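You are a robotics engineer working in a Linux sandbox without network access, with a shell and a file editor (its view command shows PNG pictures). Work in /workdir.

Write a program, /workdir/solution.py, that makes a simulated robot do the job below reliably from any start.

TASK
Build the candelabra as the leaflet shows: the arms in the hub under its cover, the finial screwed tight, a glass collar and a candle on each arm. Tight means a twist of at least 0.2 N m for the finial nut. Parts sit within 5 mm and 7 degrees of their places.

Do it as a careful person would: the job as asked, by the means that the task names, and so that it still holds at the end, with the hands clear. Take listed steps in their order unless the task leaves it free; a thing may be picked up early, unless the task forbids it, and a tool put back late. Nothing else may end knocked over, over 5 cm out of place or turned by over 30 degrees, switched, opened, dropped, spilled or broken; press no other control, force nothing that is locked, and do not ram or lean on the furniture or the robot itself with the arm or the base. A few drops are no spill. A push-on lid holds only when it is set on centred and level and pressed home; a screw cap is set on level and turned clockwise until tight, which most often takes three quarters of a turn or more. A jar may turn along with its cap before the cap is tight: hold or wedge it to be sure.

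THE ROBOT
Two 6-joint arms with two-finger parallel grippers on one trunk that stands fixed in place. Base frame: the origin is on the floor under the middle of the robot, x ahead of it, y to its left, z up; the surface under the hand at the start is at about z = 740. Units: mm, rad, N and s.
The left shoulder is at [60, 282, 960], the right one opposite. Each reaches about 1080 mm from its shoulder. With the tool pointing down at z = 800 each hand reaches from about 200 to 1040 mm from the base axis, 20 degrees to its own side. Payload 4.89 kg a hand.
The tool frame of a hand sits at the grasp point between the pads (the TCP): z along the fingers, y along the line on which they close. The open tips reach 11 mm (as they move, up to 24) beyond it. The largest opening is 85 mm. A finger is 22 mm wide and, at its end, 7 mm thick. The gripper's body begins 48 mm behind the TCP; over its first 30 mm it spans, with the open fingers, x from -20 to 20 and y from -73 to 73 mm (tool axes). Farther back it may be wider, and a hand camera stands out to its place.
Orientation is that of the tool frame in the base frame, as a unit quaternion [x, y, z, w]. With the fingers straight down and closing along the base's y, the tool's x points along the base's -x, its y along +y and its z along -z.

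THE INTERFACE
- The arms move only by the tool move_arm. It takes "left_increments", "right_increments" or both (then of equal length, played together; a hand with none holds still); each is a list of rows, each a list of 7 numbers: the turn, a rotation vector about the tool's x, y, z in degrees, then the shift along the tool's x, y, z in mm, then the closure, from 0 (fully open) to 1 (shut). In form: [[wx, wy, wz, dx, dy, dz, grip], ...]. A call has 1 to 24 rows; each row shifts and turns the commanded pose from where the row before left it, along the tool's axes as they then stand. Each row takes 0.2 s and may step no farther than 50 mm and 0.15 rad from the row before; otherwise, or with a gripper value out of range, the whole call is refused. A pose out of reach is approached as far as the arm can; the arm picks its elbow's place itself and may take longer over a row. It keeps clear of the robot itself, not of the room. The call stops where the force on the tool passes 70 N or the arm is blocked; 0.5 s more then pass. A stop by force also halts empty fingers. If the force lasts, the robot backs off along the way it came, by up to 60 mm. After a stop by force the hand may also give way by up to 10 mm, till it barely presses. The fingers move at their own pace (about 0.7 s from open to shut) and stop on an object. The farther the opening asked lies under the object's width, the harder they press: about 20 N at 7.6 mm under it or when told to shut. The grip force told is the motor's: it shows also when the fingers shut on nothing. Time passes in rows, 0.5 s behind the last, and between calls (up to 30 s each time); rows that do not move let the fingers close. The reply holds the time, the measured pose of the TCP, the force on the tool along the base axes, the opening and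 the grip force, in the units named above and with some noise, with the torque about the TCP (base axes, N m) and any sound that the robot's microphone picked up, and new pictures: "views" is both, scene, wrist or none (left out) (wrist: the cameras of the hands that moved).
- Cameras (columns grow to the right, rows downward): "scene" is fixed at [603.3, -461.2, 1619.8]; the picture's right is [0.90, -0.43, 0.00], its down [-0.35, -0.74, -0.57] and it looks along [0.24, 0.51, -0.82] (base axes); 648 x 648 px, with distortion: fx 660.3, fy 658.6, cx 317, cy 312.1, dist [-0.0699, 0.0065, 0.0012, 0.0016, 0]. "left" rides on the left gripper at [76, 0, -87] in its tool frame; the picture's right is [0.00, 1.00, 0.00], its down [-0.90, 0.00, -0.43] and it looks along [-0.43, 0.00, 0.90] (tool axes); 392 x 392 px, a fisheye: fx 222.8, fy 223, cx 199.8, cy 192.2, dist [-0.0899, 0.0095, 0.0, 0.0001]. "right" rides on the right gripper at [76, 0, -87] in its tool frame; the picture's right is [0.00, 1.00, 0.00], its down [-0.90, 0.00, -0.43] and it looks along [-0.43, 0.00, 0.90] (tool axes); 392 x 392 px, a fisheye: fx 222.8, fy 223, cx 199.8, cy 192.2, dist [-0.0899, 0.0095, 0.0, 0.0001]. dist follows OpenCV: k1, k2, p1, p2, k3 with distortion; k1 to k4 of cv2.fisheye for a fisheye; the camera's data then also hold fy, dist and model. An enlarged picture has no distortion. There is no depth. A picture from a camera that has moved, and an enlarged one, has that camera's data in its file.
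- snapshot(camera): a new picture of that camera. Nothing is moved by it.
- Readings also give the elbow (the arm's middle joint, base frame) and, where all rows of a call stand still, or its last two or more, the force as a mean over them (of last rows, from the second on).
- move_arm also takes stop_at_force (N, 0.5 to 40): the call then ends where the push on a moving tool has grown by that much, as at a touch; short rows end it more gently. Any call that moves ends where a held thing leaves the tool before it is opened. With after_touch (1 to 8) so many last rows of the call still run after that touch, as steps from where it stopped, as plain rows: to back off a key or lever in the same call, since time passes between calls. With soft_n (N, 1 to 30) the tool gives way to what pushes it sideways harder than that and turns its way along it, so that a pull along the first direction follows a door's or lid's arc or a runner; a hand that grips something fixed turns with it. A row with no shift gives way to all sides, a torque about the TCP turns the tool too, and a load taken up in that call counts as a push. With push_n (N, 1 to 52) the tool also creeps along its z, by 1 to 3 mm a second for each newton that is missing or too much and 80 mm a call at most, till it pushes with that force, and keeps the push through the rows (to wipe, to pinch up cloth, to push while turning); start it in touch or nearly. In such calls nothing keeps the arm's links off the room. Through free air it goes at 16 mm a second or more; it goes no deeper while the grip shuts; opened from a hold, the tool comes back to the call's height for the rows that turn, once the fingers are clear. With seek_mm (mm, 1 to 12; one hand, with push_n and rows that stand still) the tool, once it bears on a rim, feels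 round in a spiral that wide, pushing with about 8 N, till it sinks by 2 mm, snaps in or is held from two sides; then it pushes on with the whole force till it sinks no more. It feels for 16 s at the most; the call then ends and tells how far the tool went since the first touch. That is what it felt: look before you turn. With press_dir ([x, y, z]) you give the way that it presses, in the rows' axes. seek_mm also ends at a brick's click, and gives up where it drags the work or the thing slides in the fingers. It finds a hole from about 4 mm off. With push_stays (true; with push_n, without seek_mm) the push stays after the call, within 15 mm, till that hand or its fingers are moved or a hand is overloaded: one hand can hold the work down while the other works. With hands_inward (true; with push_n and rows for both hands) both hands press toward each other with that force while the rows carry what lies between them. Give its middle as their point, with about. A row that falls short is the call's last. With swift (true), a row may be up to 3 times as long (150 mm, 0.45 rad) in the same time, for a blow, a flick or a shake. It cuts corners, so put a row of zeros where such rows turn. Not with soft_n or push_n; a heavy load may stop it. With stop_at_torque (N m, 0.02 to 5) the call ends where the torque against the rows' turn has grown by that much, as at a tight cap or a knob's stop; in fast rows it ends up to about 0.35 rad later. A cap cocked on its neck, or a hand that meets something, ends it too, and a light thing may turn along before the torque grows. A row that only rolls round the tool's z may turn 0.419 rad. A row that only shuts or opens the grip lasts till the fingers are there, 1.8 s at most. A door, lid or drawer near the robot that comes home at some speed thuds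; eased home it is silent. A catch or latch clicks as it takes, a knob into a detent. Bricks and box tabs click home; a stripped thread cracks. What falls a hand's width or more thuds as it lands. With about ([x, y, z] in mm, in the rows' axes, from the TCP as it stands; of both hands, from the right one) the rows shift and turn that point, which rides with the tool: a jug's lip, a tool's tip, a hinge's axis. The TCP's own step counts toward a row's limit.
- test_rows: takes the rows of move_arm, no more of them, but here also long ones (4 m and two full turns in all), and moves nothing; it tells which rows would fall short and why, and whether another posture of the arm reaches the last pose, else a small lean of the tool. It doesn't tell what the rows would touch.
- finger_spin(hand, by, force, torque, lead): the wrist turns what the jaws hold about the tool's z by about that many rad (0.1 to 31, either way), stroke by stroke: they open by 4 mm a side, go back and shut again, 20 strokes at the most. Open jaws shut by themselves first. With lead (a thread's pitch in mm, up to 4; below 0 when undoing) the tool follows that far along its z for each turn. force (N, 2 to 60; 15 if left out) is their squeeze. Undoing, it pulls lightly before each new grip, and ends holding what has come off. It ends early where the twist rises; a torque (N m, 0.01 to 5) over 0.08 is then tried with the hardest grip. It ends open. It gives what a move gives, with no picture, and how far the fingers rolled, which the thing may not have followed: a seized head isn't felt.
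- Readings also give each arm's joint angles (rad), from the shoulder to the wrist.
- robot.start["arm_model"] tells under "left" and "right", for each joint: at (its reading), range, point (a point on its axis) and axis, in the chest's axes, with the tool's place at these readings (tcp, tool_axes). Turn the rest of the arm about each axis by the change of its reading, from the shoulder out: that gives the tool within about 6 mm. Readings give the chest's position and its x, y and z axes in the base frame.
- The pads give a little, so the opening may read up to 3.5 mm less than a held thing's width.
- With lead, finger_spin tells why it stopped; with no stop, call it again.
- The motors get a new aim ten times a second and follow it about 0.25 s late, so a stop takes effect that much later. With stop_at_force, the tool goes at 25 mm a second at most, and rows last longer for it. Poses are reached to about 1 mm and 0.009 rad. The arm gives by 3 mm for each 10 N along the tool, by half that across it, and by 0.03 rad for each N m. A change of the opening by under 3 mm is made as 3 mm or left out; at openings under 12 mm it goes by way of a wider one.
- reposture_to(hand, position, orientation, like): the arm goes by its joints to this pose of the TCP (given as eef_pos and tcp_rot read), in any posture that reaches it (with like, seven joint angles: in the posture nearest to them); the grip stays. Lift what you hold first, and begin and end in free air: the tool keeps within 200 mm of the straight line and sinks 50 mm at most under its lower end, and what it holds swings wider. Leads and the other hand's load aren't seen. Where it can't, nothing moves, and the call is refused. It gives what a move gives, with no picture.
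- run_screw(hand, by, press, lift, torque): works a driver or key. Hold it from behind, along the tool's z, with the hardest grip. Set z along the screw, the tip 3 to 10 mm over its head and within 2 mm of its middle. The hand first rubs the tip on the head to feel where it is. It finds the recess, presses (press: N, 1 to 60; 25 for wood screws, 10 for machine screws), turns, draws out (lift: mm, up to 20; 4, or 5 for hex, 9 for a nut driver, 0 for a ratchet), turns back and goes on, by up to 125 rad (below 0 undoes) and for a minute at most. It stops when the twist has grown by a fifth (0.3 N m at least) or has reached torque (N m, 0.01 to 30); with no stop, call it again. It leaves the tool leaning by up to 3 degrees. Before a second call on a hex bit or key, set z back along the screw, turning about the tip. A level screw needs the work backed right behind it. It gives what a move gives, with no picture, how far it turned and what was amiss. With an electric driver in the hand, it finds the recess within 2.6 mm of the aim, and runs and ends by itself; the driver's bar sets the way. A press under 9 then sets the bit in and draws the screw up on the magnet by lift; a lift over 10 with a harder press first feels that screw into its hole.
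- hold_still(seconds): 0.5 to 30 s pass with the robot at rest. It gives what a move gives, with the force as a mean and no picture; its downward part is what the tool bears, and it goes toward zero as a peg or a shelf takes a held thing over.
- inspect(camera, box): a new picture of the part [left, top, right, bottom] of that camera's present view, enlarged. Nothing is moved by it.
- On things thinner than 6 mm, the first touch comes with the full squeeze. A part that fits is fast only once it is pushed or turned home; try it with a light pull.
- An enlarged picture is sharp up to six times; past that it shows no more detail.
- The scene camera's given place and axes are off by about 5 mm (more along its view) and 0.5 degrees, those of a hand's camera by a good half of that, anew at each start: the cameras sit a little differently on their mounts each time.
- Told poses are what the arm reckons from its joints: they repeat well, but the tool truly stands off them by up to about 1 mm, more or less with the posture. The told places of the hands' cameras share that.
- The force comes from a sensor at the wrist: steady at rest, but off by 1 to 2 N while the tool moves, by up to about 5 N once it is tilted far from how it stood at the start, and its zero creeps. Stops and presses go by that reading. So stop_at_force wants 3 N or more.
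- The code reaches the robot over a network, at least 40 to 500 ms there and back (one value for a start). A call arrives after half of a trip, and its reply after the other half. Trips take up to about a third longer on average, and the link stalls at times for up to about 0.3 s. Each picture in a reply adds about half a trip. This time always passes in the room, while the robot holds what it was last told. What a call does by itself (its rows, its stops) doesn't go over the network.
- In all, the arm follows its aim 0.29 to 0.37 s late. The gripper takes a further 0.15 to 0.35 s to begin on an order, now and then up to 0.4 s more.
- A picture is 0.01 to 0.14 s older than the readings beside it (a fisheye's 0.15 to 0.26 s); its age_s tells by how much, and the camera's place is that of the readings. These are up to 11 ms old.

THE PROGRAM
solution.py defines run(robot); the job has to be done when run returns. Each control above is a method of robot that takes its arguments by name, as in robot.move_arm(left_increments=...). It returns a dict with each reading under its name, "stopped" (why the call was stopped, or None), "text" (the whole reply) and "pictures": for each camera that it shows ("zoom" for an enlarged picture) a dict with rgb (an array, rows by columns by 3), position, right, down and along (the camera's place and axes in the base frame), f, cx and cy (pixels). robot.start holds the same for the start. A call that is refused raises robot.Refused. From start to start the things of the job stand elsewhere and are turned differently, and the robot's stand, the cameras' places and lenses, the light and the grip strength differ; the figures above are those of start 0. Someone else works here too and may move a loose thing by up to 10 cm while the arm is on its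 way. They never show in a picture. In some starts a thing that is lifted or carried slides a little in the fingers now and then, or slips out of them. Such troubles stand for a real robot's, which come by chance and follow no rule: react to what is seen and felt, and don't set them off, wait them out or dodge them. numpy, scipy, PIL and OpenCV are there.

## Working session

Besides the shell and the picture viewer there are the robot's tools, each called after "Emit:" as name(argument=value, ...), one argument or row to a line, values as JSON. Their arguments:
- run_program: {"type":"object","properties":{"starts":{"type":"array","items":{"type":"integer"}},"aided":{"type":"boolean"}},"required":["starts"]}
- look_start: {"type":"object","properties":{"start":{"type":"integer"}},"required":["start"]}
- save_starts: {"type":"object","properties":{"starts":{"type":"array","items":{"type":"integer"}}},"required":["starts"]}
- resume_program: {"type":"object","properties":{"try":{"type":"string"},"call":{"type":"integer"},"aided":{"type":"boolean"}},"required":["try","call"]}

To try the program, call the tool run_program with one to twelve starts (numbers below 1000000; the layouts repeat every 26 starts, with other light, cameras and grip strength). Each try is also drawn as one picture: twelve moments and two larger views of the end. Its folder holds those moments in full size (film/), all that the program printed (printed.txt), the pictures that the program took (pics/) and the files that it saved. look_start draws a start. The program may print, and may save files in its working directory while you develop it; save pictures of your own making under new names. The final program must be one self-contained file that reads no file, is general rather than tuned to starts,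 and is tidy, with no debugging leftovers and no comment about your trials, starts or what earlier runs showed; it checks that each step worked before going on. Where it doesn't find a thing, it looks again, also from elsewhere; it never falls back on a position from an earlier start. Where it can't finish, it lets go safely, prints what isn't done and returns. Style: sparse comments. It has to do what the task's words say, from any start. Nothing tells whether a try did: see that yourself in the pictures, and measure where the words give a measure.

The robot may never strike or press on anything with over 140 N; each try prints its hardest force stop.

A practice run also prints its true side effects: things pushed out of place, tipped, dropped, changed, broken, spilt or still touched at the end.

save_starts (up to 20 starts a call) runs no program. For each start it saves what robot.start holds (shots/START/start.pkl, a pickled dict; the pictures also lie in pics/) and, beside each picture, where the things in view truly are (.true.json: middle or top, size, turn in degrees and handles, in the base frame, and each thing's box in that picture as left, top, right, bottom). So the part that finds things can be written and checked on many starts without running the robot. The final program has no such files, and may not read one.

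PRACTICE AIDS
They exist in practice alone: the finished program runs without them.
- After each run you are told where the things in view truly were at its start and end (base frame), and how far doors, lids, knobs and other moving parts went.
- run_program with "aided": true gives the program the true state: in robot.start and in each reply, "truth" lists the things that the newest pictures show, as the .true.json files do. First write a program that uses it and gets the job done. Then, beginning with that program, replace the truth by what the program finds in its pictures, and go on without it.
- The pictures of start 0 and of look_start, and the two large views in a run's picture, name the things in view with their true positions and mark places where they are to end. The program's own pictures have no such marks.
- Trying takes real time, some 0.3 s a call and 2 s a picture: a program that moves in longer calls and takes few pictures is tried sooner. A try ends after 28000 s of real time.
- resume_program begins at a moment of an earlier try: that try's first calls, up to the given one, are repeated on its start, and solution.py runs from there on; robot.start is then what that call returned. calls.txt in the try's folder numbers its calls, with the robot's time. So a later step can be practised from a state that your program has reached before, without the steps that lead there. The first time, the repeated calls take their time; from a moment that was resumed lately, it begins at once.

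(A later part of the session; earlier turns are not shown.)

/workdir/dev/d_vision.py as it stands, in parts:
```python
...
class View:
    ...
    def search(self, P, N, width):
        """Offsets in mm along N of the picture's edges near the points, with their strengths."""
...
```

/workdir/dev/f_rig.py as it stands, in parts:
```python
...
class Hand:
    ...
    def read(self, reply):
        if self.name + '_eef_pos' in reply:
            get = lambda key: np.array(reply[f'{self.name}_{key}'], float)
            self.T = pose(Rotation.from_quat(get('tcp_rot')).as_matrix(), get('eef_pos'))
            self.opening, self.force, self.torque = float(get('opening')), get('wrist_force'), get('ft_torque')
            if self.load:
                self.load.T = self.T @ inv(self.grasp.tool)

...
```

```bash
cd /workdir; python3 dev/digest.py 030 | cut -c1-190 | head -150; grep -h calibrated runs/030*/log.txt
```

```text
== 030_start13
54 506s examined arm 0.28 0.28 0.07
 134   670s load hub False 0.3 0.5 [0.3 0.1 0.35]
 146   692s lowered 52.6 [0.8 -1.3 -1.6] [0.0 0.0 -0.01]
 183   747s confirm arm [1.6 0.2 1.0] [0.3 1.1 0.45] 0.38
191 766s examined arm 0.26 0.26 0.26
 280   999s confirm arm [0.5 -1.7 0.9] [0.0 -3.1 0.55] 0.24
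 303  1031s lowered 26.2 [2.7 1.6 -1.3] [0.1 -0.0 0.01]
 352  1164s spin 4.7 None [687.0 169.8 921.90] 39.20
 354  1231s spin 1.6 None [686.2 169.6 918.40] 39.20
 356  1280s spin 0.5 the twist at the wrist rose to the torque asked for [686.6 170.0 917.50] 39.20
 389  1353s lowered 4.1 [0.0 -0.3 0.3] [0.0 -0.1 -0.03]
 525  1673s load candle False 0.1 0.2 [1.1 -0.4 0.73]
{'cbead': 0.47, 'mhub': 0.39, 'chub': 0.52, 'marm': 0.29, 'carm': 0.24, 'ccover': 0.48, 'mfinial': 0.54, 'cfinial': 0.37, 'ccollar': 0.52, 'mcandle': 0.32, 'ccandle': 0.3}
== 030_start21
 116   630s lowered 111.9 [1.2 1.1 -2.9] [-0.1 0.0 -0.11]
 179   724s    truth arm at [756.5 130.2 861.9] err [-0.4 0.2 2.99] tilt 1.92 3 yaw -0.43 0.00  <- confirm arm
 211   771s    truth arm at [659.7 188.0 862.6] err [0.7 -0.9 2.62] tilt 1.87 3 yaw 119.27 119.00  <- confirm arm
 232   800s tracked hub False [-1.3 -1.0 -0.0] [-0.0 -0.0 2.03] 0.18
 263   854s tracked foot True [2.3 0.8 0.0] [0.0 -0.0 -0.00] 0.45
 313  1007s spin 4.4 None [691.1 130.5 921.10] 40.90
 315  1073s spin 1.3 None [689.6 130.0 917.60] 40.30
 317  1112s spin 0.5 the twist at the wrist rose to the torque asked for [690.4 130.2 916.00] 40.00
 379  1194s    truth collar at [645.0 218.9 874.3] err [1.0 1.9 0.36] tilt 2.16 1 yaw 28.20 -53.00  <- confirm collar
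 422  1251s load candle False 0.2 0.3 [-0.5 -0.0 -0.29]
{'cbead': 0.49, 'chub': 0.52, 'marm': 0.36, 'carm': 0.29, 'ccover': 0.53, 'mfinial': 0.47, 'cfinial': 0.29, 'ccollar': 0.56, 'mcandle': 0.35, 'ccandle': 0.35}
== 030_start40
55 434s examined arm 0.28 0.28 0.28
70 626s examined arm 0.24 0.24 0.24
 127   747s load bead False 0.3 0.4 [-0.5 -0.3 -0.47]
 139   763s lowered 119.4 [-0.5 -2.4 -2.4] [-0.0 0.0 0.02]
 172   812s confirm hub [0.1 -0.6 1.4] [-0.1 -0.1 0.14] 0.51
 236   926s confirm arm [0.5 1.6 0.5] [-0.5 -2.8 -0.37] 0.24
244 944s examined arm 0.26 0.26 0.20
 358  1231s spin 4.3 None [687.0 120.7 922.50] 39.20
 360  1334s spin 1.2 None [687.4 121.1 918.80] 39.20
 362  1407s spin 0.4 the twist at the wrist rose to the torque asked for [687.7 120.7 917.50] 39.60
 387  1455s TROUBLE the fingers did not close well on the collar
 414  1521s confirm collar [0.3 -0.7 -1.3] [-0.2 -0.3 0.00] 0.55
421 1532s examined collar 0.12 0.08 0.07
 528  1797s load candle False 0.2 0.3 [-0.6 0.1 -0.40]
{'mbead': 0.36, 'cbead': 0.45, 'chub': 0.51, 'marm': 0.31, 'carm': 0.24, 'ccover': 0.49, 'mfinial': 0.37, 'cfinial': 0.29, 'ccollar': 0.53, 'mcandle': 0.4, 'ccandle': 0.36}
== 030_start41
 147   661s confirm hub [-0.1 -0.1 2.0] [0.1 -0.6 -0.19] 0.53
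 178   712s    truth arm at [752.1 170.7 861.9] err [-0.8 -0.2 2.91] tilt 1.95 3 yaw 0.66 1.00  <- confirm arm
 218   786s    truth arm at [654.3 227.3 895.1] err [0.3 2.3 1.16] tilt 0.61 1 yaw 119.82 120.00  <- measured arm
 220   791s lowered 25.7 [0.1 1.1 0.5] [-0.1 0.0 0.05]
 272   896s confirm arm [0.6 -1.6 0.9] [0.9 -2.6 -0.75] 0.25
 313   967s TROUBLE the fingers did not close well on the finial
322 984s examined finial 
 352  1031s    truth finial at [720.2 41.5 960.2] err [1.2 2.5 1.26] tilt 56.31 55 yaw 158.73 34.00  <- measured finial
 361  1045s load finial False 0.3 0.4 [0.1 -0.2 0.16]
 385  1143s spin 4.4 None [686.7 169.8 920.70] 40.30
 387  1210s spin 1.3 None [686.6 170.0 920.10] 39.20
 389  1265s spin -0.0 the twist at the wrist rose to the torque asked for [686.7 170.0 917.90] 39.20
 473  1432s confirm collar [-0.2 -0.4 2.3] [3.8 -8.3 0.64] 0.36
 492  1476s load candle False 0.2 0.3 [-0.6 0.3 -0.42]
{'cbead': 0.41, 'chub': 0.53, 'marm': 0.28, 'carm': 0.25, 'ccover': 0.5, 'mfinial': 0.33, 'cfinial': 0.34, 'ccollar': 0.36, 'mcandle': 0.37, 'ccandle': 0.3}
== 030_start42
55 569s examined finial 0.14 0.09 0.10
59 580s examined finial 0.06
65 597s examined finial 
 122   693s load bead False 0.3 0.5 [0.1 0.0 0.06]
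 135   718s lowered 40.5 [2.7 0.8 -1.8] [-0.1 0.1 0.03]
 167   768s confirm hub [0.5 0.1 1.5] [0.1 -0.0 0.17] 0.54
 199   834s load arm False 0.1 0.2 [0.5 0.0 0.20]
 216   869s    truth arm at [755.4 101.2 861.6] err [-0.5 1.2 2.65] tilt 1.95 3 yaw 0.44 1.00  <- confirm arm
 303  1047s lowered 25.0 [1.1 -1.1 -1.1] [0.0 0.1 0.01]
 304  1050s lowered 25.5 [-1.0 -2.4 0.6] [-0.0 0.1 -0.01]
 305  1055s sought [1.0 0.3 -0.1 1.00] stopped in row 3 (right hand): it sank and bears again, or is held from two sides; the commanded pose is now the measured
 379  1250s spin 4.7 None [690.2 99.9 922.20] 40.90
 381  1362s spin 1.6 None [690.4 100.5 919.90] 40.90
 383  1452s spin 0.3 the twist at the wrist rose to the torque asked for [690.2 99.9 917.00] 40.10
 487  1716s load candle False 0.2 0.3 [-1.0 0.0 -0.62]
{'mbead': 0.29, 'cbead': 0.49, 'chub': 0.54, 'marm': 0.29, 'carm': 0.29, 'ccover': 0.59, 'mfinial': 0.49, 'cfinial': 0.35, 'ccollar': 0.54, 'mcandle': 0.39, 'ccandle': 0.36}
== 030_start43
 113   653s load bead False 0.4 0.5 [-0.1 -0.4 -0.15]
 123   668s measured bead 0.2 [-1.3 -0.4 2.8] [-0.1 7.8 0.11]
 123   668s    truth bead at [690.5 46.7 929.2] err [0.5 -1.2 -0.72] tilt 7.62 1 yaw -45.00 64.00  <- measured bead
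 125   671s lowered 119.4 [-1.3 0.8 -1.4] [0.0 0.0 0.03]
 153   717s lowered 21.9 [-1.1 -0.5 -1.9] [-0.0 -0.0 -0.01]
 276   940s lowered 25.4 [0.0 0.0 0.2] [-0.1 0.0 0.02]
 354  1144s spin 4.4 None [689.3 50.0 921.20] 40.30
 356  1212s spin 1.3 None [688.8 49.7 919.10] 40.00
 358  1257s spin 0.5 the twist at the wrist rose to the torque asked for [688.3 49.7 917.50] 39.60
 461  1481s load candle False 0.2 0.3 [-0.5 0.4 -0.33]
 497  1559s load candle False 0.2 0.3 [-0.3 -0.3 -0.25]
 533  1647s load candle False 0.2 0.4 [-0.1 -1.0 -0.07]
{'mbead': 0.24, 'cbead': 0.5, 'chub': 0.53, 'marm': 0.32, 'carm': 0.26, 'ccover': 0.51, 'mfinial': 0.41, 'cfinial': 0.37, 'ccollar': 0.33, 'mcandle': 0.39, 'ccandle': 0.19}
== 030_start44
 135   702s lowered 64.0 [-0.2 -0.9 -1.2] [0.1 -0.0 0.00]
 136   705s lowered 35.2 [-0.5 -0.6 1.9] [0.1 -0.0 0.02]
 137   706s lowered 35.1 [-1.8 2.9 1.8] [0.1 0.0 -0.01]
 150   726s confirm hub [0.3 0.4 1.5] [-0.2 -0.0 0.26] 0.55
 269   962s lowered 25.8 [0.2 0.0 0.3] [0.0 0.0 0.01]
 346  1153s spin 4.4 None [685.5 -50.7 920.90] 40.50
 348  1224s spin 1.3 None [686.1 -50.9 918.50] 40.50
 350  1293s spin 0.4 the twist at the wrist rose to the torque asked for [685.8 -51.0 917.10] 40.50
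{'cbead': 0.47, 'mhub': 0.53, 'chub': 0.55, 'marm': 0.31, 'carm': 0.27, 'ccover': 0.51, 'mfinial': 0.38, 'cfinial': 0.39, 'ccollar': 0.32, 'mcandle': 0.4, 'ccandle': 0.33}
== 030_start45
48 527s examined arm 0.21 0.21 0.07
 104   637s lowered 109.8 [0.7 0.1 -1.7] [-0.0 0.1 -0.13]
 162   715s lowered 25.7 [-1.4 -0.1 0.9] [-0.0 0.0 0.00]
 163   717s lowered 25.0 [-1.1 -0.7 -1.1] [0.0 0.0 0.03]
 164   727s sought [-1.3 -0.2 0.3 1.00] stopped in row 3 (left hand): it sank and bears again, or is held from two sides; the commanded pose is now the measured
 235   877s load arm False 0.2 0.3 [1.5 0.2 0.45]
 276   958s lowered 3.8 [0.4 -0.9 -0.1] [0.0 0.0 0.00]
 326  1099s spin 4.4 None [685.9 230.0 921.80] 40.30
 328  1166s spin 1.3 None [686.1 230.2 917.10] 40.30
 330  1260s spin -0.8 it turns too hard, or the strokes slip, at about 0.3 N m [685.6 230.2 916.20] 40.00
 332  1323s spin -1.6 None [685.3 229.7 916.20] 41.20
 334  1416s spin -2.3 the twist at the wrist rose to the torque asked for [685.6 230.0 915.90] 40.90
 476  1750s load candle False 0.3 0.4 [-0.7 0.6 -0.42]
{'cbead': 0.51, 'chub': 0.51, 'marm': 0.32, 'carm': 0.26, 'ccover': 0.5, 'mfinial': 0.37, 'cfinial': 0.29, 'ccollar': 0.52, 'mcandle': 0.43, 'ccandle': 0.23}
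== 030_start46
62 581s examined arm 0.08 0.10 0.06
74 655s examined finial 
 235   933s confirm arm [-0.6 1.8 0.8] [-1.0 -2.4 0.10] 0.26
 304  1062s lowered 32.1 [1.0 1.7 -0.2] [-0.0 0.1 0.01]
 354  1208s spin 4.3 None [685.6 119.8 922.20] 41.20
 356  1289s spin 1.2 None [686.6 120.6 918.70] 41.20
 358  1396s spin -1.1 None [686.5 120.3 917.00] 41.20
 360  1482s spin -1.9 the twist at the wrist rose to the torque asked for [687.2 120.6 916.50] 40.40
 447  1701s confirm collar [-1.3 -0.3 1.2] [2.2 -7.2 0.25] 0.29
 497  1816s load candle False 0.2 0.3 [-0.5 0.3 -0.35]
 552  1934s review candle [-0.2 0.1 0.93] 0.25
{'cbead': 0.47, 'chub': 0.54, 'marm': 0.28, 'carm': 0.24, 'ccover': 0.54, 'mfinial': 0.43, 'cfinial': 0.37, 'ccollar': 0.29, 'mcandle': 0.35, 'ccandle': 0.3}
== 030_start48
54 594s examined finial 0.08 0.08 0.12
57 610s examined finial 0.07 0.04 0.06
63 631s examined finial 0.08
 180   801s    truth arm at [750.8 29.7 861.5] err [-1.1 -0.2 2.53] tilt 1.94 3 yaw 0.27 0.00  <- confirm arm
 256   969s lowered 26.1 [-0.6 -1.0 0.3] [0.0 -0.0 0.01]
 330  1150s spin 4.7 None [684.9 29.7 922.60] 39.10
 332  1217s spin 1.6 None [685.7 29.7 919.80] 39.10
 334  1271s spin 0.4 the twist at the wrist rose to the torque asked for [685.3 29.6 918.20] 39.70
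 523  1725s review candle [0.1 -0.8 0.79] 0.26
{'cbead': 0.53, 'chub': 0.64, 'marm': 0.31, 'carm': 0.3, 'ccover': 0.51, 'mfinial': 0.4, 'cfinial': 0.42, 'ccollar': 0.56, 'mcandle': 0.27, 'ccandle': 0.16}
== 030_start49
42 464s examined arm 0.25 0.24 0.10
51 580s examined arm 0.23 0.23 0.07
60 654s examined arm 0.28 0.28 0.28
 119   775s lowered 58.0 [1.7 -0.7 -3.6] [-0.0 0.0 -0.10]
 144   816s lowered 54.5 [0.3 -0.9 -2.7] [-0.0 -0.0 -0.03]
 149   824s confirm hub [-0.2 0.1 1.5] [0.1 0.1 -0.24] 0.57
233 1003s examined arm 0.26 0.26 0.07
 262  1065s load arm False 0.1 0.2 [0.4 -0.2 0.47]
 350  1366s spin 3.8 None [686.0 100.7 920.50] 40.00
 352  1487s spin 0.7 None [685.3 99.9 918.00] 39.20
 354  1535s spin 0.4 the twist at the wrist rose to the torque asked for [685.4 100.8 917.10] 39.20
   4     9s calibrated left 0.54 [-4.14 -2.15 4.59] [-0.02 0.06 0.14]
  20    29s calibrated right 0.55 [2.72 -7.73 1.04] [-0.04 0.08 0.11]
   4    11s calibrated left 0.57 [1.11 -1.70 1.52] [0.04 0.13 0.25]
  21    34s calibrated right 0.55 [-1.52 -1.21 8.05] [0.15 0.05 -0.17]
   4     9s calibrated left 0.55 [-7.14 -0.23 3.74] [0.12 -0.05 -0.00]
  20    38s calibrated right 0.53 [-2.79 0.64 8.13] [0.16 0.18 -0.05]
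   4    10s calibrated left 0.61 [1.14 -0.15 -2.91] [0.22 -0.09 0.07]
  20    33s calibrated right 0.60 [0.58 -2.60 -3.60] [-0.22 0.24 0.17]
   4    35s calibrated left 0.57 [0.38 0.51 2.95] [0.07 -0.09 -0.13]
  20    81s calibrated right 0.56 [-2.35 -2.70 7.89] [0.30 0.59 0.15]
   4     9s calibrated left 0.60 [-0.54 -0.41 0.48] [0.02 0.21 0.01]
  21    30s calibrated right 0.55 [-0.00 -0.34 1.72] [-0.28 0.47 0.14]
   4    30s calibrated left 0.59 [0.32 0.25 -1.10] [-0.24 0.08 0.10]
  20    78s calibrated right 0.55 [-1.76 0.55 3.53] [-0.25 0.36 0.45]
   4    28s calibrated left 0.59 [1.49 -1.46 -3.09] [0.11 -0.25 0.20]
  20    74s calibrated right 0.55 [-1.55 -2.86 7.03] [0.13 0.27 0.13]
   4    14s calibrated left 0.58 [-1.39 4.70 3.94] [-0.18 0.24 0.25]
  20    53s calibrated right 0.56 [1.49 -1.66 -0.49] [0.11 0.30 0.23]
   4    17s calibrated left 0.62 [-1.08 0.40 -2.15] [-0.42 0.13 -0.12]
  20    61s calibrated right 0.55 [-5.21 0.45 8.43] [0.07 0.13 -0.27]
   4    32s calibrated left 0.60 [-1.77 -0.39 -3.57] [0.04 -0.12 0.17]
  20    81s calibrated right 0.56 [-4.75 -1.06 3.72] [-0.08 0.40 -0.00]
   4    18s calibrated left 0.60 [2.38 -0.31 -0.65] [0.21 0.31 -0.25]
  20    67s calibrated right 0.60 [-2.64 -0.07 -1.55] [0.15 0.13 -0.13]
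```

View /workdir/runs/030_start21/film.png

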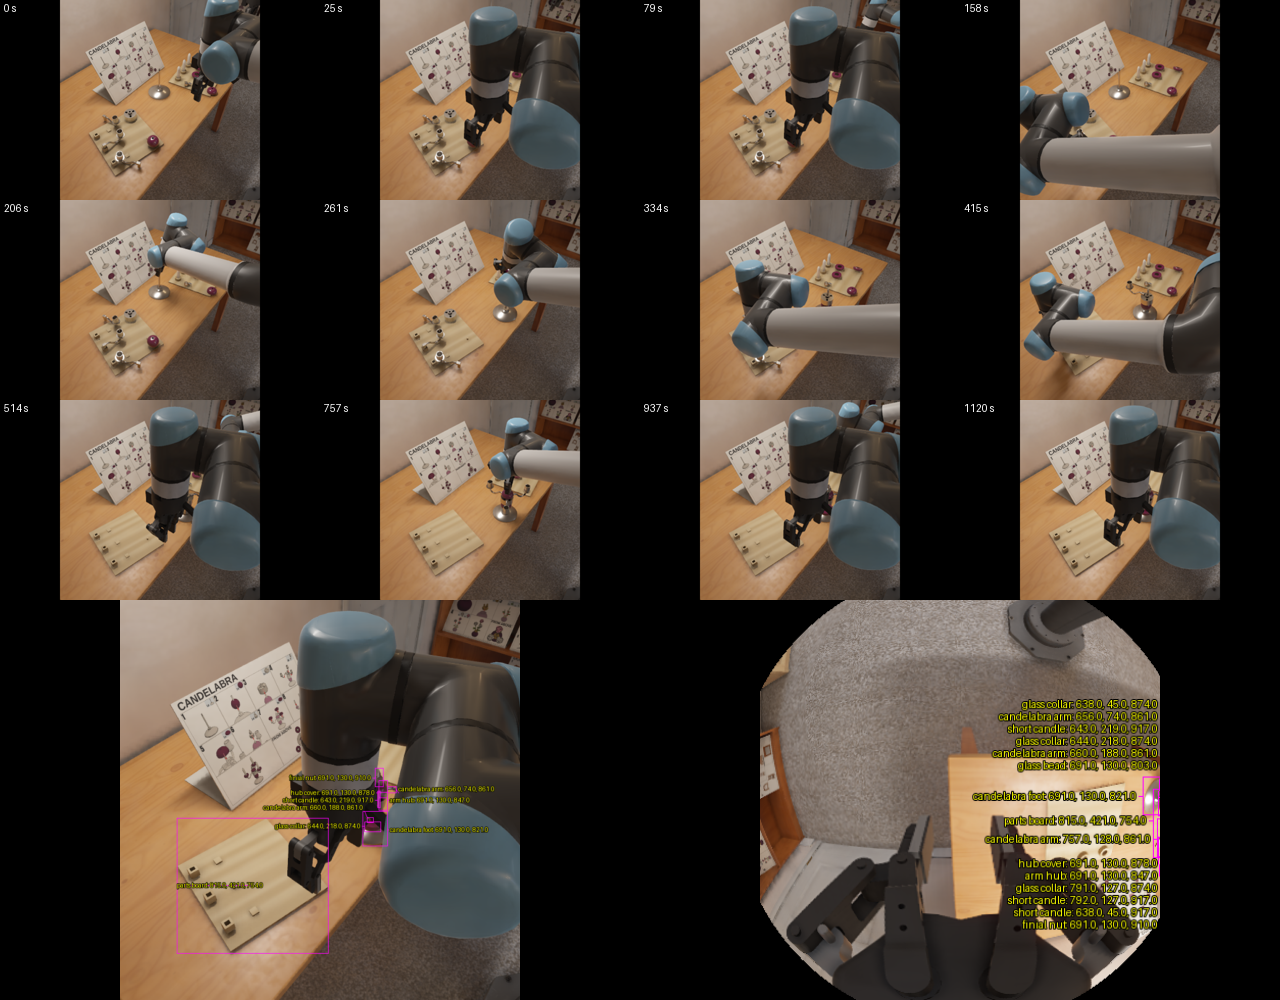

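```bash
cd /workdir; grep -h "route foot" runs/030*/log.txt; cat dev/exp9.py; cat dev/h_plan.py; grep -n TALLEST dev/[a-j]_*.py; cat runs/029_start21/printed.txt | head -20; grep -n "left the tool" runs/029_start21/calls.txt | head
```

```text
  79   578s route foot 2 2 [686.01 114.28 846.00] [896.75 170.00 910.37]
  84   578s route foot 2 2 [689.01 89.59 846.00] [883.56 130.00 911.47]
  96   700s route foot 2 2 [686.01 95.94 846.00] [871.04 120.00 910.32]
  83   564s route foot 2 2 [686.01 165.05 846.00] [883.92 170.00 909.67]
  87   634s route foot 2 2 [689.01 100.00 846.00] [878.79 111.53 910.65]
  83   606s route foot 2 2 [689.01 50.00 846.00] [857.04 57.73 911.15]
  76   618s route foot 2 2 [686.01 -50.00 846.00] [869.52 -31.84 910.60]
  72   590s route foot 2 2 [686.01 230.00 846.00] [867.69 250.80 909.61]
  96   685s route foot 2 2 [686.01 94.38 846.00] [879.90 120.00 911.11]
  84   666s route foot 2 2 [686.01 -5.83 846.00] [881.37 30.00 911.31]
  85   720s route foot 2 2 [686.01 100.00 846.00] [834.85 113.13 908.97]
  82   637s route foot 2 2 [689.01 200.00 846.00] [851.69 206.46 910.41]
_seen, _on = set(), []
_confirm0, _call0, _init0 = Builder.confirm, Rig.call, Rig.__init__
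def _init(self, robot):
    global DEMANDS
    _init0(self, robot)
    f = robot.start['pictures']['scene']['f']
    if any(abs(f - x) < 0.02 for x in FORCED) or int(f * 10) % 3 == 0:
        _on.append(1); DEMANDS = DEMANDS[:3]
Rig.__init__ = _init
def _confirm(self, hand, thing):
    _confirm0(self, hand, thing)
    key = thing.name, thing.name == 'finial' and thing.T[2, 3] < self.built[0].T[2, 3] + STACK['finial'] + 2
    if _on and key not in _seen:
        _seen.add(key)
        raise Trouble('forced ' + thing.name)
Builder.confirm = _confirm


# ---------------------------------------------------------------- planning grasps

APPROACH = np.array([0, 10, 22, 36, 52, 75.0])
HOVER, PASSING = 70.0, 14.0
SPINS = pose(rot(EZ, around(15)))


class Place(collections.namedtuple('Place', 'name seat offset depth spins')):
    """Where a part belongs: on which thing, and how deep it slides on."""

    @property
    def goals(self):
        return self.seat.T @ self.offset @ self.spins

    @property
    def point(self):
        return apply(self.seat.T, self.offset[:3, 3])

    def lifted(self, goal, height):
        """The part's pose so high over a goal, which is given in the frame of the seat."""
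        return self.seat.T @ goal @ pose(p=np.multiply.outer(height, EZ))

    def ghosts(self, shape):
        return [Thing(shape, above(self.goals[0], height)) for height in np.linspace(0, self.depth, 3)]

    def height(self, thing):
        return (thing.T[:3, 3] - self.point) @ self.seat.T[:3, 2]

    def holds(self, thing):
        off = thing.T[:3, 3] - self.point
        return norm(off[:2]) < 3 and off[2] < (10 if self.name == 'finial' else 2.5) and angle(thing.T[:3, 2], EZ) < 6


def widest(width, clear, margins):
    return next((min(width + margin, 85) for margin in margins if clear(min(width + margin, 85))), None)


class Planner:
    """Finds how a part can get to its place: at once, by way of the table, or from hand to hand."""

    def __init__(self, scout, thing, place, gap=1.5):
        self.scout, self.thing, self.place, self.gap = scout, thing, place, gap
        self.things, self.grasps, self.known = scout.others(thing), grasps(thing.shape), {}

    def once(self, key, work):
            self.known[key] = work()

    def leaving(self, hand, tool, width, things, margins):
        """The opening at which the fingers can come to the pose and close there, or None."""
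        if room(hand, tool[None], width + 4, things)[0] < self.gap:
            return None
        return widest(width, lambda w: room(hand, back(tool, APPROACH), w, things).min() >= self.gap, margins)

    def settings(self, hand, grasp, goals, rise):
        """The goals at which the hand can set the part on from above and let go, with that opening and a cost."""
        tools, margin = goals @ grasp.tool, 0.05 + 0.12 * self.gap
        cost = (hand.strain(tools, margin) + hand.strain(above(tools, rise), margin)) / 2
        cost += norm(hand.chain.inverse(tools)[0] - hand.joints) / 300
        if self.thing.name == 'hub':  # with one socket to the back, no cup stands out over the table's edge
            cost += 1 - np.cos(np.radians(3 * heading(goals[:, :3, 0])))
        for k in np.argsort(cost)[:np.isfinite(cost).sum()]:
            opening = self.leaving(hand, tools[k], grasp.width, self.things, (18, 10))
            way_down = above(tools[k], np.linspace(0, rise, 7))
            if opening and room(hand, way_down, grasp.width, self.things).min() >= self.gap:
                if self.thing.shape.distance(apply(back(grasp.tool, APPROACH), gripper(round(opening)).skin)).min() > 1:
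                    yield goals[k], opening, cost[k]

    def direct(self, hand, grasp):
        if self.thing.name == 'arm' and grasp.width > 20:
            return None
        if angle(grasp.tool[:3, 2], -EZ) > (8 if self.thing.name == 'finial' else 65):
            return None
        settings = self.settings(hand, grasp, self.place.goals, self.place.depth + HOVER)
        return self.once((hand.name, grasp.kind), lambda: next(settings, None))

    def spots(self):
        """Free places on the bare table, the nearest to the middle and to the part first."""
        P = lattice(np.arange(self.scout.table[0, 0] + 55, 900, 25), np.arange(-300, 500, 25), [TABLE + 6])
        gaps = np.min([t.distance(P + h * EZ) - 25 * (t.name not in BOARDS) for t in self.things for h in (0, 100)], 0)
        farthest = np.max([norm(P - hand.chain.base) for hand in self.scout.hands], 0)
        order = np.argsort(norm(P - self.thing.middle) / 200 + np.maximum(90 - gaps, 0) / 25 + farthest / 80)
        return list(P[order][gaps[order] > self.thing.shape.reach + 5][:10] - 6 * EZ)

    def aside(self, hand, grasp, R=None):
        """The setting on a free place of the table, in the attitude R or the part's present one."""
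        shape, R = self.thing.shape, self.thing.T[:3, :3] if R is None else R
        if angle(R[:, 2], EZ) < 20 and shape.name != 'arm':
            R = Rotation.from_rotvec(swing(R[:, 2], EZ)).as_matrix() @ R
        goals = SPINS @ pose(R, -R @ shape.middle - ((shape.skin - shape.middle) @ R[2]).min() * EZ)
        spots = self.once('spots', self.spots)
        return next((setting for spot in spots for setting in self.settings(hand, grasp, moved(goals, spot), 25)), None)

    def by_table(self, hand, grasp):
        if self.thing.name == 'arm' or angle(grasp.tool[:3, 2], -EZ) > 62:
            return None

        def work():
            for k, spot in enumerate(self.once('spots', self.spots)):
                setting = next(self.settings(hand, grasp, moved(SPINS, spot), 25), None)
                if setting and self.once(('from', k), lambda: self.pick(pose(p=spot), [self.direct])):
                    return setting
        return self.once(('table', hand.name, grasp.kind), work)

    def apart(self, first, second):
        """The gap between two hands while a part goes from the first grasp to the second."""
        gaps = []
        for still, moving in ((first, second), (second, first)):
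            claw = gripper(round(moving.width + PASSING))
            skin = apply(inv(still.tool) @ back(moving.tool, APPROACH[:5:2]), claw.skin)
            near = np.abs(skin - claw.middle).max(-1) < 115
            spare = gripper(round(still.width)).distance(skin[near]) - np.tile(claw.room, (3, 1))[near]
            gaps.append(spare.min(initial=25))
        return min(gaps)

    def by_hands(self, giver, grasp, way=None):
        """Where the giver holds the part out, the other hand's grasp on it, and how awkward that is."""
        taker, way = giver.other, way or self.direct
        _, jaws, axes = np.transpose([g.tool[:3, :3] for g in self.grasps], (2, 0, 1))
        spread, alike = angle(axes, grasp.tool[:3, 2]), np.abs(jaws @ grasp.tool[:3, 1])
        cost = np.array([g.cost for g in self.grasps]) + np.abs(spread - 110) / 40 + angle(axes, -EZ) / 40 + 0.4 * alike
        options = (k for k in np.argsort(cost) if spread[k] > 60 and way(taker, self.grasps[k]))
        gaps = {k: self.apart(grasp, self.grasps[k]) for k in itertools.islice(options, 18)}
        awkward = {k: cost[k] + max(6 - gap, 0) for k, gap in gaps.items() if gap > 0.6 + self.gap}
        for k in sorted(awkward, key=awkward.get)[:3]:
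            meeting = self.meeting(giver, grasp, self.grasps[k])
            if meeting is not None:
                return meeting, self.grasps[k], awkward[k]
        return None

    def meeting(self, giver, grasp, second):
        """A pose of the part in free air, if it can be not over the candelabra, where both hands can hold it."""
        shape, taker, a = self.thing.shape, giver.other, lattice(around(30), [0, 25, 45, 65, 85], around(30))
        R = rot(EZ, a[:, 0]) @ rot(EY, -a[:, 1]) @ DOWN @ rot(EZ, a[:, 2]) @ grasp.tool[:3, :3].T
        P = lattice([720, 820], [-80, 40, 160, 280], [880, 960, 1040])
        poses = pose(R[:, None], P - (R @ shape.middle)[:, None]).reshape(-1, 4, 4)
        cost = giver.strain(poses @ grasp.tool) + taker.strain(poses @ second.tool) + poses[:, 2, 3] / 150
        cost += np.tile(norm((P - self.scout.built[0].middle)[:, :2]) < 115, len(R))
        for k in np.argsort(cost)[:min(np.isfinite(cost).sum(), 60)]:
            gives, takes = back(poses[k] @ grasp.tool, [0, 75]), back(poses[k] @ second.tool, [0, 75, 120])
            limbs = giver.body(gives[0], grasp.width)[1:]
            if (least_gaps(apply(poses[k, None], shape.skin), 0, self.things)[0] >= 24
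                    and room(giver, gives, 85, self.things).min() >= 24
                    and room(taker, takes, 85, self.things + limbs).min() >= 24):
                return poses[k]
        return None

    def by_both(self, giver, grasp):
        return self.by_hands(giver, grasp, self.by_table)

    def pick(self, T, ways, avoided=(), lean=50):
        """The handiest grasp on the part at T from which one of the ways leads on: hand, grasp and opening."""
        tools, own = T @ np.array([g.tool for g in self.grasps]), np.array([g.cost for g in self.grasps])
        for tool in avoided:
            own = own + 3 * (angle(tools[:, :3, 1], tool[:3, 1]) + angle(tools[:, :3, 2], tool[:3, 2]) < 40)
        hands = self.scout.hands
        cost = np.array([hand.strain(tools, 0.15) + hand.strain(back(tools, APPROACH[-1])) + own +
                         norm(T[:3, 3] - hand.chain.base) / 250 for hand in hands])
        cost[:, angle(tools[:, :3, 2], -EZ) > lean] = np.inf
        order = np.argsort(cost, None)[:np.isfinite(cost).sum()]
        things = self.things + [Thing(self.thing.shape, T)]
        for way in ways:
            alone, found = way not in (self.by_hands, self.by_both), []
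            for h, k in zip(*np.unravel_index(order, cost.shape)):
                hand, grasp = hands[h], self.grasps[k]
                if found and cost[h, k] > min(found)[0] + 2 * (not alone) or len(found) > 30:
                    break
                setting = way(hand, grasp) if alone else (None, None, 0)
                if not setting or found and alone and cost[h, k] + setting[2] > min(found)[0]:
                    continue
                gap, way_in = room(hand, tools[k, None], grasp.width + 4, self.things)[0], back(tools[k], APPROACH)
                opening = gap >= self.gap and widest(
                    grasp.width, lambda w: room(hand, way_in, w, things).min() >= self.gap, (26, 18, 11))
                if opening and room(hand, above(tools[k], [15, 35]), grasp.width, self.things).min() > 0:
                    tight = max(4 - gap, 0) / 2 + (min(grasp.width + 26, 85) - opening) / 10
                    found.append((cost[h, k] + setting[2] + tight, h, k, opening))
            found.sort()
            if not alone:
                passings = ((option, way(hands[option[1]], self.grasps[option[2]])) for option in found)
                passings = itertools.islice((pair for pair in passings if pair[1]), 6)
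                found = [option for option, passing in sorted(passings, key=lambda pair: pair[0][0] + pair[1][2])]
            if found:
                _, h, k, opening = found[0]
                return hands[h], self.grasps[k], opening
        return None
dev/a_geom.py:23:TABLE, BOARD, TALLEST, TRUNK = 740.0, 748.0, 850.0, 235.0
dev/f_rig.py:169:                floor = np.minimum((lows - 12 + 0.7 * norm(away[..., :2])).min(1), TALLEST)
Trying again, as the foot slipped out of the fingers.
Trying again, as the candelabra was not found.
Trying again, as the candelabra was not found.
Trying again, as the candelabra was not found.
Trying again, as the candelabra was not found.
Trying again, as the candelabra was not found.
Trying again, as the candelabra was not found.
Trying again, as the candelabra was not found.
Trying again, as the candelabra was not found.
Trying again, as the candelabra was not found.
Stopped, as the candelabra was not found. Not done: bead, hub, arm, arm, arm, cover, finial, collar, collar, collar, candle, candle, candle.
```

```bash
cd /workdir; for s in 40 41 50; do echo == $s; n=$(grep -n TROUBLE runs/030_start$s/log.txt | head -1 | cut -d: -f1); sed -n "$((n-8)),$((n+14))p" runs/030_start$s/log.txt | cut -c1-220; done
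```

```text
== 40
 373  1425s tracked arm True [-0.06 0.22 0.02] [-0.00 -0.10 -0.09] 0.31
 373  1425s tracked arm True [0.61 -0.94 0.08] [-0.10 -0.05 0.64] 0.31
 373  1425s CHECKPOINT step 8 t= 967.20
 381  1440s examined collar (([773.71 -238.04 757.36], 0.02, 0.63), ([773.71 -238.04 757.36], 0.02, 0.63), ([772.30 -240.06 757.95], 167.48, 0.06))
 381  1440s    truth collar at [773.71 -238.04 757.36] err [-0.29 -0.04 -0.64] tilt 0.02 0 yaw -0.04 -91.00
 381  1440s take collar right (58, 0.00, (8, 345)) 84 15.02 15.00
 384  1447s recheck [0.58 0.38 0.40] 0.70
 387  1455s gripped collar 0.00 [0.20 0.00 1.60] 30.90
 387  1455s TROUBLE the fingers did not close well on the collar
 387  1455s CHECKPOINT trouble 8 t= 994.20
 396  1473s examined collar (([774.87 -153.13 757.48], 0.02, 0.61), ([774.87 -153.14 757.48], 0.02, 0.61), ([774.81 -153.07 762.64], 175.61, 0.19))
 396  1473s    truth collar at [774.87 -153.14 757.48] err [-0.13 -0.14 -0.52] tilt 0.02 0 yaw -0.06 -91.00
 396  1474s take collar right (58, 0.00, (8, 345)) 84 15.01 15.00
 400  1483s recheck [0.49 0.06 0.24] 0.67
 403  1490s gripped collar 57.60 [0.10 0.20 0.00] 40.40
 404  1492s set on collar right [787.54 117.68 865.15] 76 13.63
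 404  1492s route collar 2 2 [775.36 -152.88 795.80] [790.78 117.28 973.10]
 407  1501s load collar True 0.59 0.59 [-0.60 -0.48 -0.42]
 408  1502s tracked arm True [-1.34 -0.38 0.04] [-0.01 -0.02 0.26] 0.51
 409  1504s CHECKPOINT hover 8 t= 1034.70
 410  1515s lowered -0.70 [0.20 0.80 0.30] [-0.11 -0.04 -0.04]
 414  1521s confirm collar [0.30 -0.79 -1.36] [-0.24 -0.37 0.00] 0.55
 414  1521s    truth collar at [786.51 117.43 875.20] err [-0.49 1.43 1.20] tilt 1.70 1 yaw 28.99 -62.00
== 41
 299   945s confirm cover [0.05 -0.04 -0.36] [-0.54 1.04 0.02] 0.50
 299   945s    truth cover at [686.46 170.08 877.85] err [0.46 1.08 -0.15] tilt 0.01 0 yaw 15.00 -70.00
 299   945s CHECKPOINT step 7 t= 600.10
 306   954s examined finial (([961.69 -221.49 754.28], 90.35, 0.41), ([961.69 -221.49 754.28], 90.35, 0.41), ([967.44 -235.72 749.66], 135.68, 0.08))
 306   954s    truth finial at [961.69 -221.49 754.28] err [0.69 -0.49 1.28] tilt 90.35 90 yaw -151.22 119.00
 306   958s take finial right (27, 0.00, (6, 90)) 53 14.98 90.00
 310   964s recheck [0.15 -0.36 -0.03] 0.41
 313   967s gripped finial 0.00 [-1.00 0.00 1.00] 17.80
 313   967s TROUBLE the fingers did not close well on the finial
 313   967s CHECKPOINT trouble 7 t= 626.40
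 322   984s examined finial ()
 331  1000s found finial [1004.15 -317.10 750.79] 0.23
 337  1007s examined finial (([1004.05 -317.30 751.18], 112.49, 0.42), ([1004.05 -317.30 751.18], 112.48, 0.42), ([988.31 -315.09 758.51], 70.47, 0.10))
 337  1007s    truth finial at [1004.05 -317.30 751.18] err [0.05 -0.30 1.18] tilt 112.49 113 yaw 132.77 -81.00
 337  1008s take finial right (27, 0.00, (6, 240)) 53 14.47 120.00
 341  1013s recheck [0.45 1.22 -0.19] 0.44
 344  1016s gripped finial 26.80 [-1.70 -0.30 0.70] 23.70
 345  1018s hand over right [711.41 25.07 947.99] (27, 0.00, (6, 0))
 345  1018s route finial 2 2 [720.00 -316.09 783.31] [1004.71 40.00 960.00]
 352  1031s measured finial 0.43 [-0.84 0.34 1.24] [-0.34 1.33 -0.59]
 352  1031s    truth finial at [720.29 41.53 960.26] err [1.29 2.53 1.26] tilt 56.31 55 yaw 158.73 34.00
 355  1035s gripped finial 26.50 [1.10 0.20 1.90] 23.60
 358  1040s set on finial left [686.45 170.08 888.85] 45 0.41
== 50
 116   690s lowered 1.43 [-3.80 0.10 1.30] [0.19 -0.36 0.23]
 120   693s confirm bead [0.24 -0.82 0.66] [0.33 -0.06 0.00] 0.51
 120   693s    truth bead at [688.66 200.24 802.91] err [-0.34 0.24 -0.09] tilt 0.00 0 yaw -15.00 -178.00
 120   693s CHECKPOINT step 2 t= 315.80
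 127   701s examined hub (([802.49 397.46 769.52], 0.02, 0.64), ([802.49 397.45 769.51], 0.02, 0.63), ([802.86 396.68 761.05], 175.92, 0.16))
 127   701s    truth hub at [802.49 397.46 769.52] err [-0.51 -0.54 0.52] tilt 0.02 0 yaw 88.87 -1.00
 127   702s take hub left (58, 0.00, (8, 0)) 84 0.02 0.00
 131   709s recheck [-0.06 0.43 0.34] 0.60
 133   712s TROUBLE the fingers met something on the way to the hub
 133   712s CHECKPOINT trouble 2 t= 346.60
 140   722s examined hub (([850.99 436.60 769.51], 0.01, 0.65), ([850.88 436.52 760.03], 179.78, 0.19), ([838.32 439.39 770.00], 29.58, 0.04))
 140   722s    truth hub at [850.99 436.60 769.51] err [-0.01 0.60 0.51] tilt 0.01 0 yaw 92.79 3.00
 140   722s take hub left (58, 0.00, (8, 0)) 84 0.01 0.00
 144   729s recheck [-0.41 -0.59 0.43] 0.62
 147   733s gripped hub 57.50 [-0.30 -1.30 0.30] 35.70
 148   735s set on hub left [688.65 200.25 825.91] 76 0.10
 148   735s route hub 2 0 [688.65 200.27 806.58] [844.68 427.09 992.41]
 151   740s load hub True 0.57 0.59 [0.05 -0.16 0.02]
 152   742s tracked foot True [0.17 -0.56 0.15] [0.00 0.00 -0.00] 0.43
 153   743s CHECKPOINT hover 2 t= 391.40
 155   750s lowered 1.65 [-0.50 -0.20 1.00] [0.05 -0.11 0.00]
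 159   753s confirm hub [-0.44 0.10 1.46] [-0.10 -0.07 0.11] 0.58
 159   753s    truth hub at [688.82 199.70 846.56] err [0.82 -0.30 -0.44] tilt 0.00 0 yaw 120.00 30.00
```

```bash
cd /workdir; grep -H "Trying again" runs/02[2-9]*/printed.txt runs/030*/printed.txt | grep -v forced | sed 's/runs\///; s/\/printed.txt:Trying again, as//' | uniq -c | cut -c1-130; ls -d runs/02[2-9]* runs/030* | wc -l; df -h /workdir | tail -1; du -sh runs
```

```text
      1 022_start3 the left arm did not get there: None.
      1 022_start5 the fingers did not close well on the collar.
      1 025_start10 the arm slipped out of the fingers.
      2 025_start10 the cover slipped out of the fingers.
      1 025_start11 the hub slipped out of the fingers.
      1 025_start12 the arm slipped out of the fingers.
      1 025_start12 the fingers did not close well on the finial.
      1 025_start12 the collar slipped out of the fingers.
      2 025_start7 no finial can be grasped.
      1 025_start8 the foot was not where it had been.
      9 025_start9 the arm was not found.
      1 025_start9 the arm was not found again.
      1 026_start27 the finial jammed high on its thread.
      1 026_start29 the bead slipped out of the fingers.
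      1 026_start29 the finial jammed high on its thread.
      1 026_start29 the finial was not found again.
      1 026_start29 the collar slipped out of the fingers.
      1 026_start29 the collar does not seem to sit in its place.
      1 026_start29 the left arm did not get there: None.
      3 026_start29 the arm was not where it had been.
      9 026_start7 the hub was not found again.
      9 026_start9 the hub was not found again.
      1 027_start28 the arm slipped out of the fingers.
      1 027_start34 the fingers met something on the way to the collar.
      1 027_start36 the foot is not where it was.
      1 027_start37 the arm slipped out of the fingers.
      1 027_start38 the foot was not where it had been.
      1 027_start38 the arm slipped out of the fingers.
      9 027_start38 the arm was not found again.
      1 028_start35 the hub slipped out of the fingers.
      3 028_start35 the arm slipped out of the fingers.
      1 028_start35 the fingers did not close well on the collar.
      1 028_start52 the arm slipped out of the fingers.
      1 028_start52 the finial is not where it was.
      1 028_start52 the collar slipped out of the fingers.
      1 028_start57 the bead is not where it was.
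      2 028_start57 there is no clear way for the left arm.
      1 028_start60 the hub is not where it was.
      1 029_start16 the arm slipped out of the fingers.
      1 029_start18 the hub is not where it was.
      1 029_start21 the foot slipped out of the fingers.
      9 029_start21 the candelabra was not found.
      1 030_start40 the fingers did not close well on the collar.
      1 030_start41 the fingers did not close well on the finial.
      1 030_start50 the fingers met something on the way to the hub.
61
/dev/vda        252G  4.6G   77G   6% /
3.2G	runs
```

```bash
cd /workdir; python3 - <<'E'
import glob,re
for d in sorted(glob.glob('runs/02[5-8]*')):
    try: L=open(d+'/log.txt').read().splitlines(); T=open(d+'/trace.txt').read().splitlines()
    except: continue
    T={int(l.split()[0]):l for l in T if l.split()[0].isdigit()}
    for i,l in enumerate(L):
        if 'slipped' in l:
            n=int(l.split()[0])
            g=max(int(x.split()[0]) for x in L[:i] if 'gripped' in x)
            t=lambda k: float(re.search(r't=([\d.]+)',T[k]).group(1))
            pos=lambda k: re.search(r'\} (\[.*?\])',T[k]).group(1)
            nxt=next((x for x in L[i:] if 'truth' in x),'')
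            print(d[5:],l.split()[4],f'{t(n)-t(g):.0f}s after grip, {n-g} calls',pos(g),pos(n),'->',re.sub(r'.*truth','',nxt)[:34], re.search(r'tilt \S+',nxt).group(0) if nxt else '')
E
```

```text
025_start10 arm 7s after grip, 2 calls [750.9, 450.2, 788.9] [747.0, 272.1, 964.6] ->  arm at [846.72 201.03 753.30] err tilt 85.30
025_start10 cover 3s after grip, 2 calls [662.8, -88.7, 768.4] [665.8, -88.2, 911.8] ->  cover at [665.64 -86.50 757.09] e tilt 13.68
025_start10 cover 3s after grip, 2 calls [664.1, -86.9, 768.5] [666.8, -85.3, 910.9] ->  cover at [668.63 -66.86 758.13] e tilt 16.95
025_start11 hub 4s after grip, 2 calls [825.3, 332.1, 784.1] [771.0, 227.7, 909.5] ->  hub at [803.29 267.03 765.76] err tilt 9.46
025_start12 arm 8s after grip, 2 calls [832.3, 443.6, 805.8] [788.5, 240.7, 939.0] ->  arm at [726.15 232.56 758.30] err tilt 117.36
025_start12 collar 3s after grip, 2 calls [672.9, -319.7, 771.1] [689.4, -302.9, 895.5] ->  collar at [685.40 -312.19 757.95] tilt 0.01
026_start29 bead 4s after grip, 2 calls [651.8, 409.0, 773.7] [664.9, 374.6, 883.5] ->  bead at [654.15 426.65 763.95] er tilt 74.48
026_start29 collar 3s after grip, 2 calls [713.1, -173.5, 773.0] [723.3, -152.7, 896.2] ->  collar at [718.90 -182.19 757.05] tilt 26.69
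027_start28 arm 4s after grip, 2 calls [791.4, 469.5, 785.7] [793.7, 461.9, 1001.9] ->  arm at [807.93 507.55 760.56] err tilt 85.70
027_start37 arm 5s after grip, 2 calls [680.1, 559.1, 777.2] [714.6, 458.7, 961.4] ->  arm at [706.90 482.53 768.96] err tilt 101.64
027_start38 arm 4s after grip, 2 calls [655.7, 423.5, 773.5] [598.8, 422.8, 910.6] ->  
028_start35 hub 6s after grip, 2 calls [912.3, 353.0, 781.6] [807.2, 233.6, 944.2] ->  hub at [832.15 262.65 760.63] err tilt 0.04
028_start35 arm 6s after grip, 2 calls [813.9, 518.3, 804.8] [763.5, 357.6, 924.3] ->  arm at [736.21 387.90 760.94] err tilt 85.40
028_start35 arm 4s after grip, 2 calls [1001.1, 496.6, 792.7] [1001.7, 496.9, 885.8] ->  arm at [1045.64 426.66 752.44] er tilt 85.29
028_start35 arm 5s after grip, 2 calls [1017.5, 392.5, 776.3] [1017.1, 391.8, 947.2] ->  arm at [1024.78 368.98 752.76] er tilt 89.44
028_start52 arm 2s after grip, 1 calls [967.0, 409.0, 774.6] [967.3, 409.0, 800.5] ->  arm at [940.53 434.36 755.35] err tilt 91.85
028_start52 collar 2s after grip, 1 calls [818.6, -260.8, 774.2] [819.1, -261.6, 799.2] ->  collar at [816.52 -260.47 758.29] tilt 0.01
```

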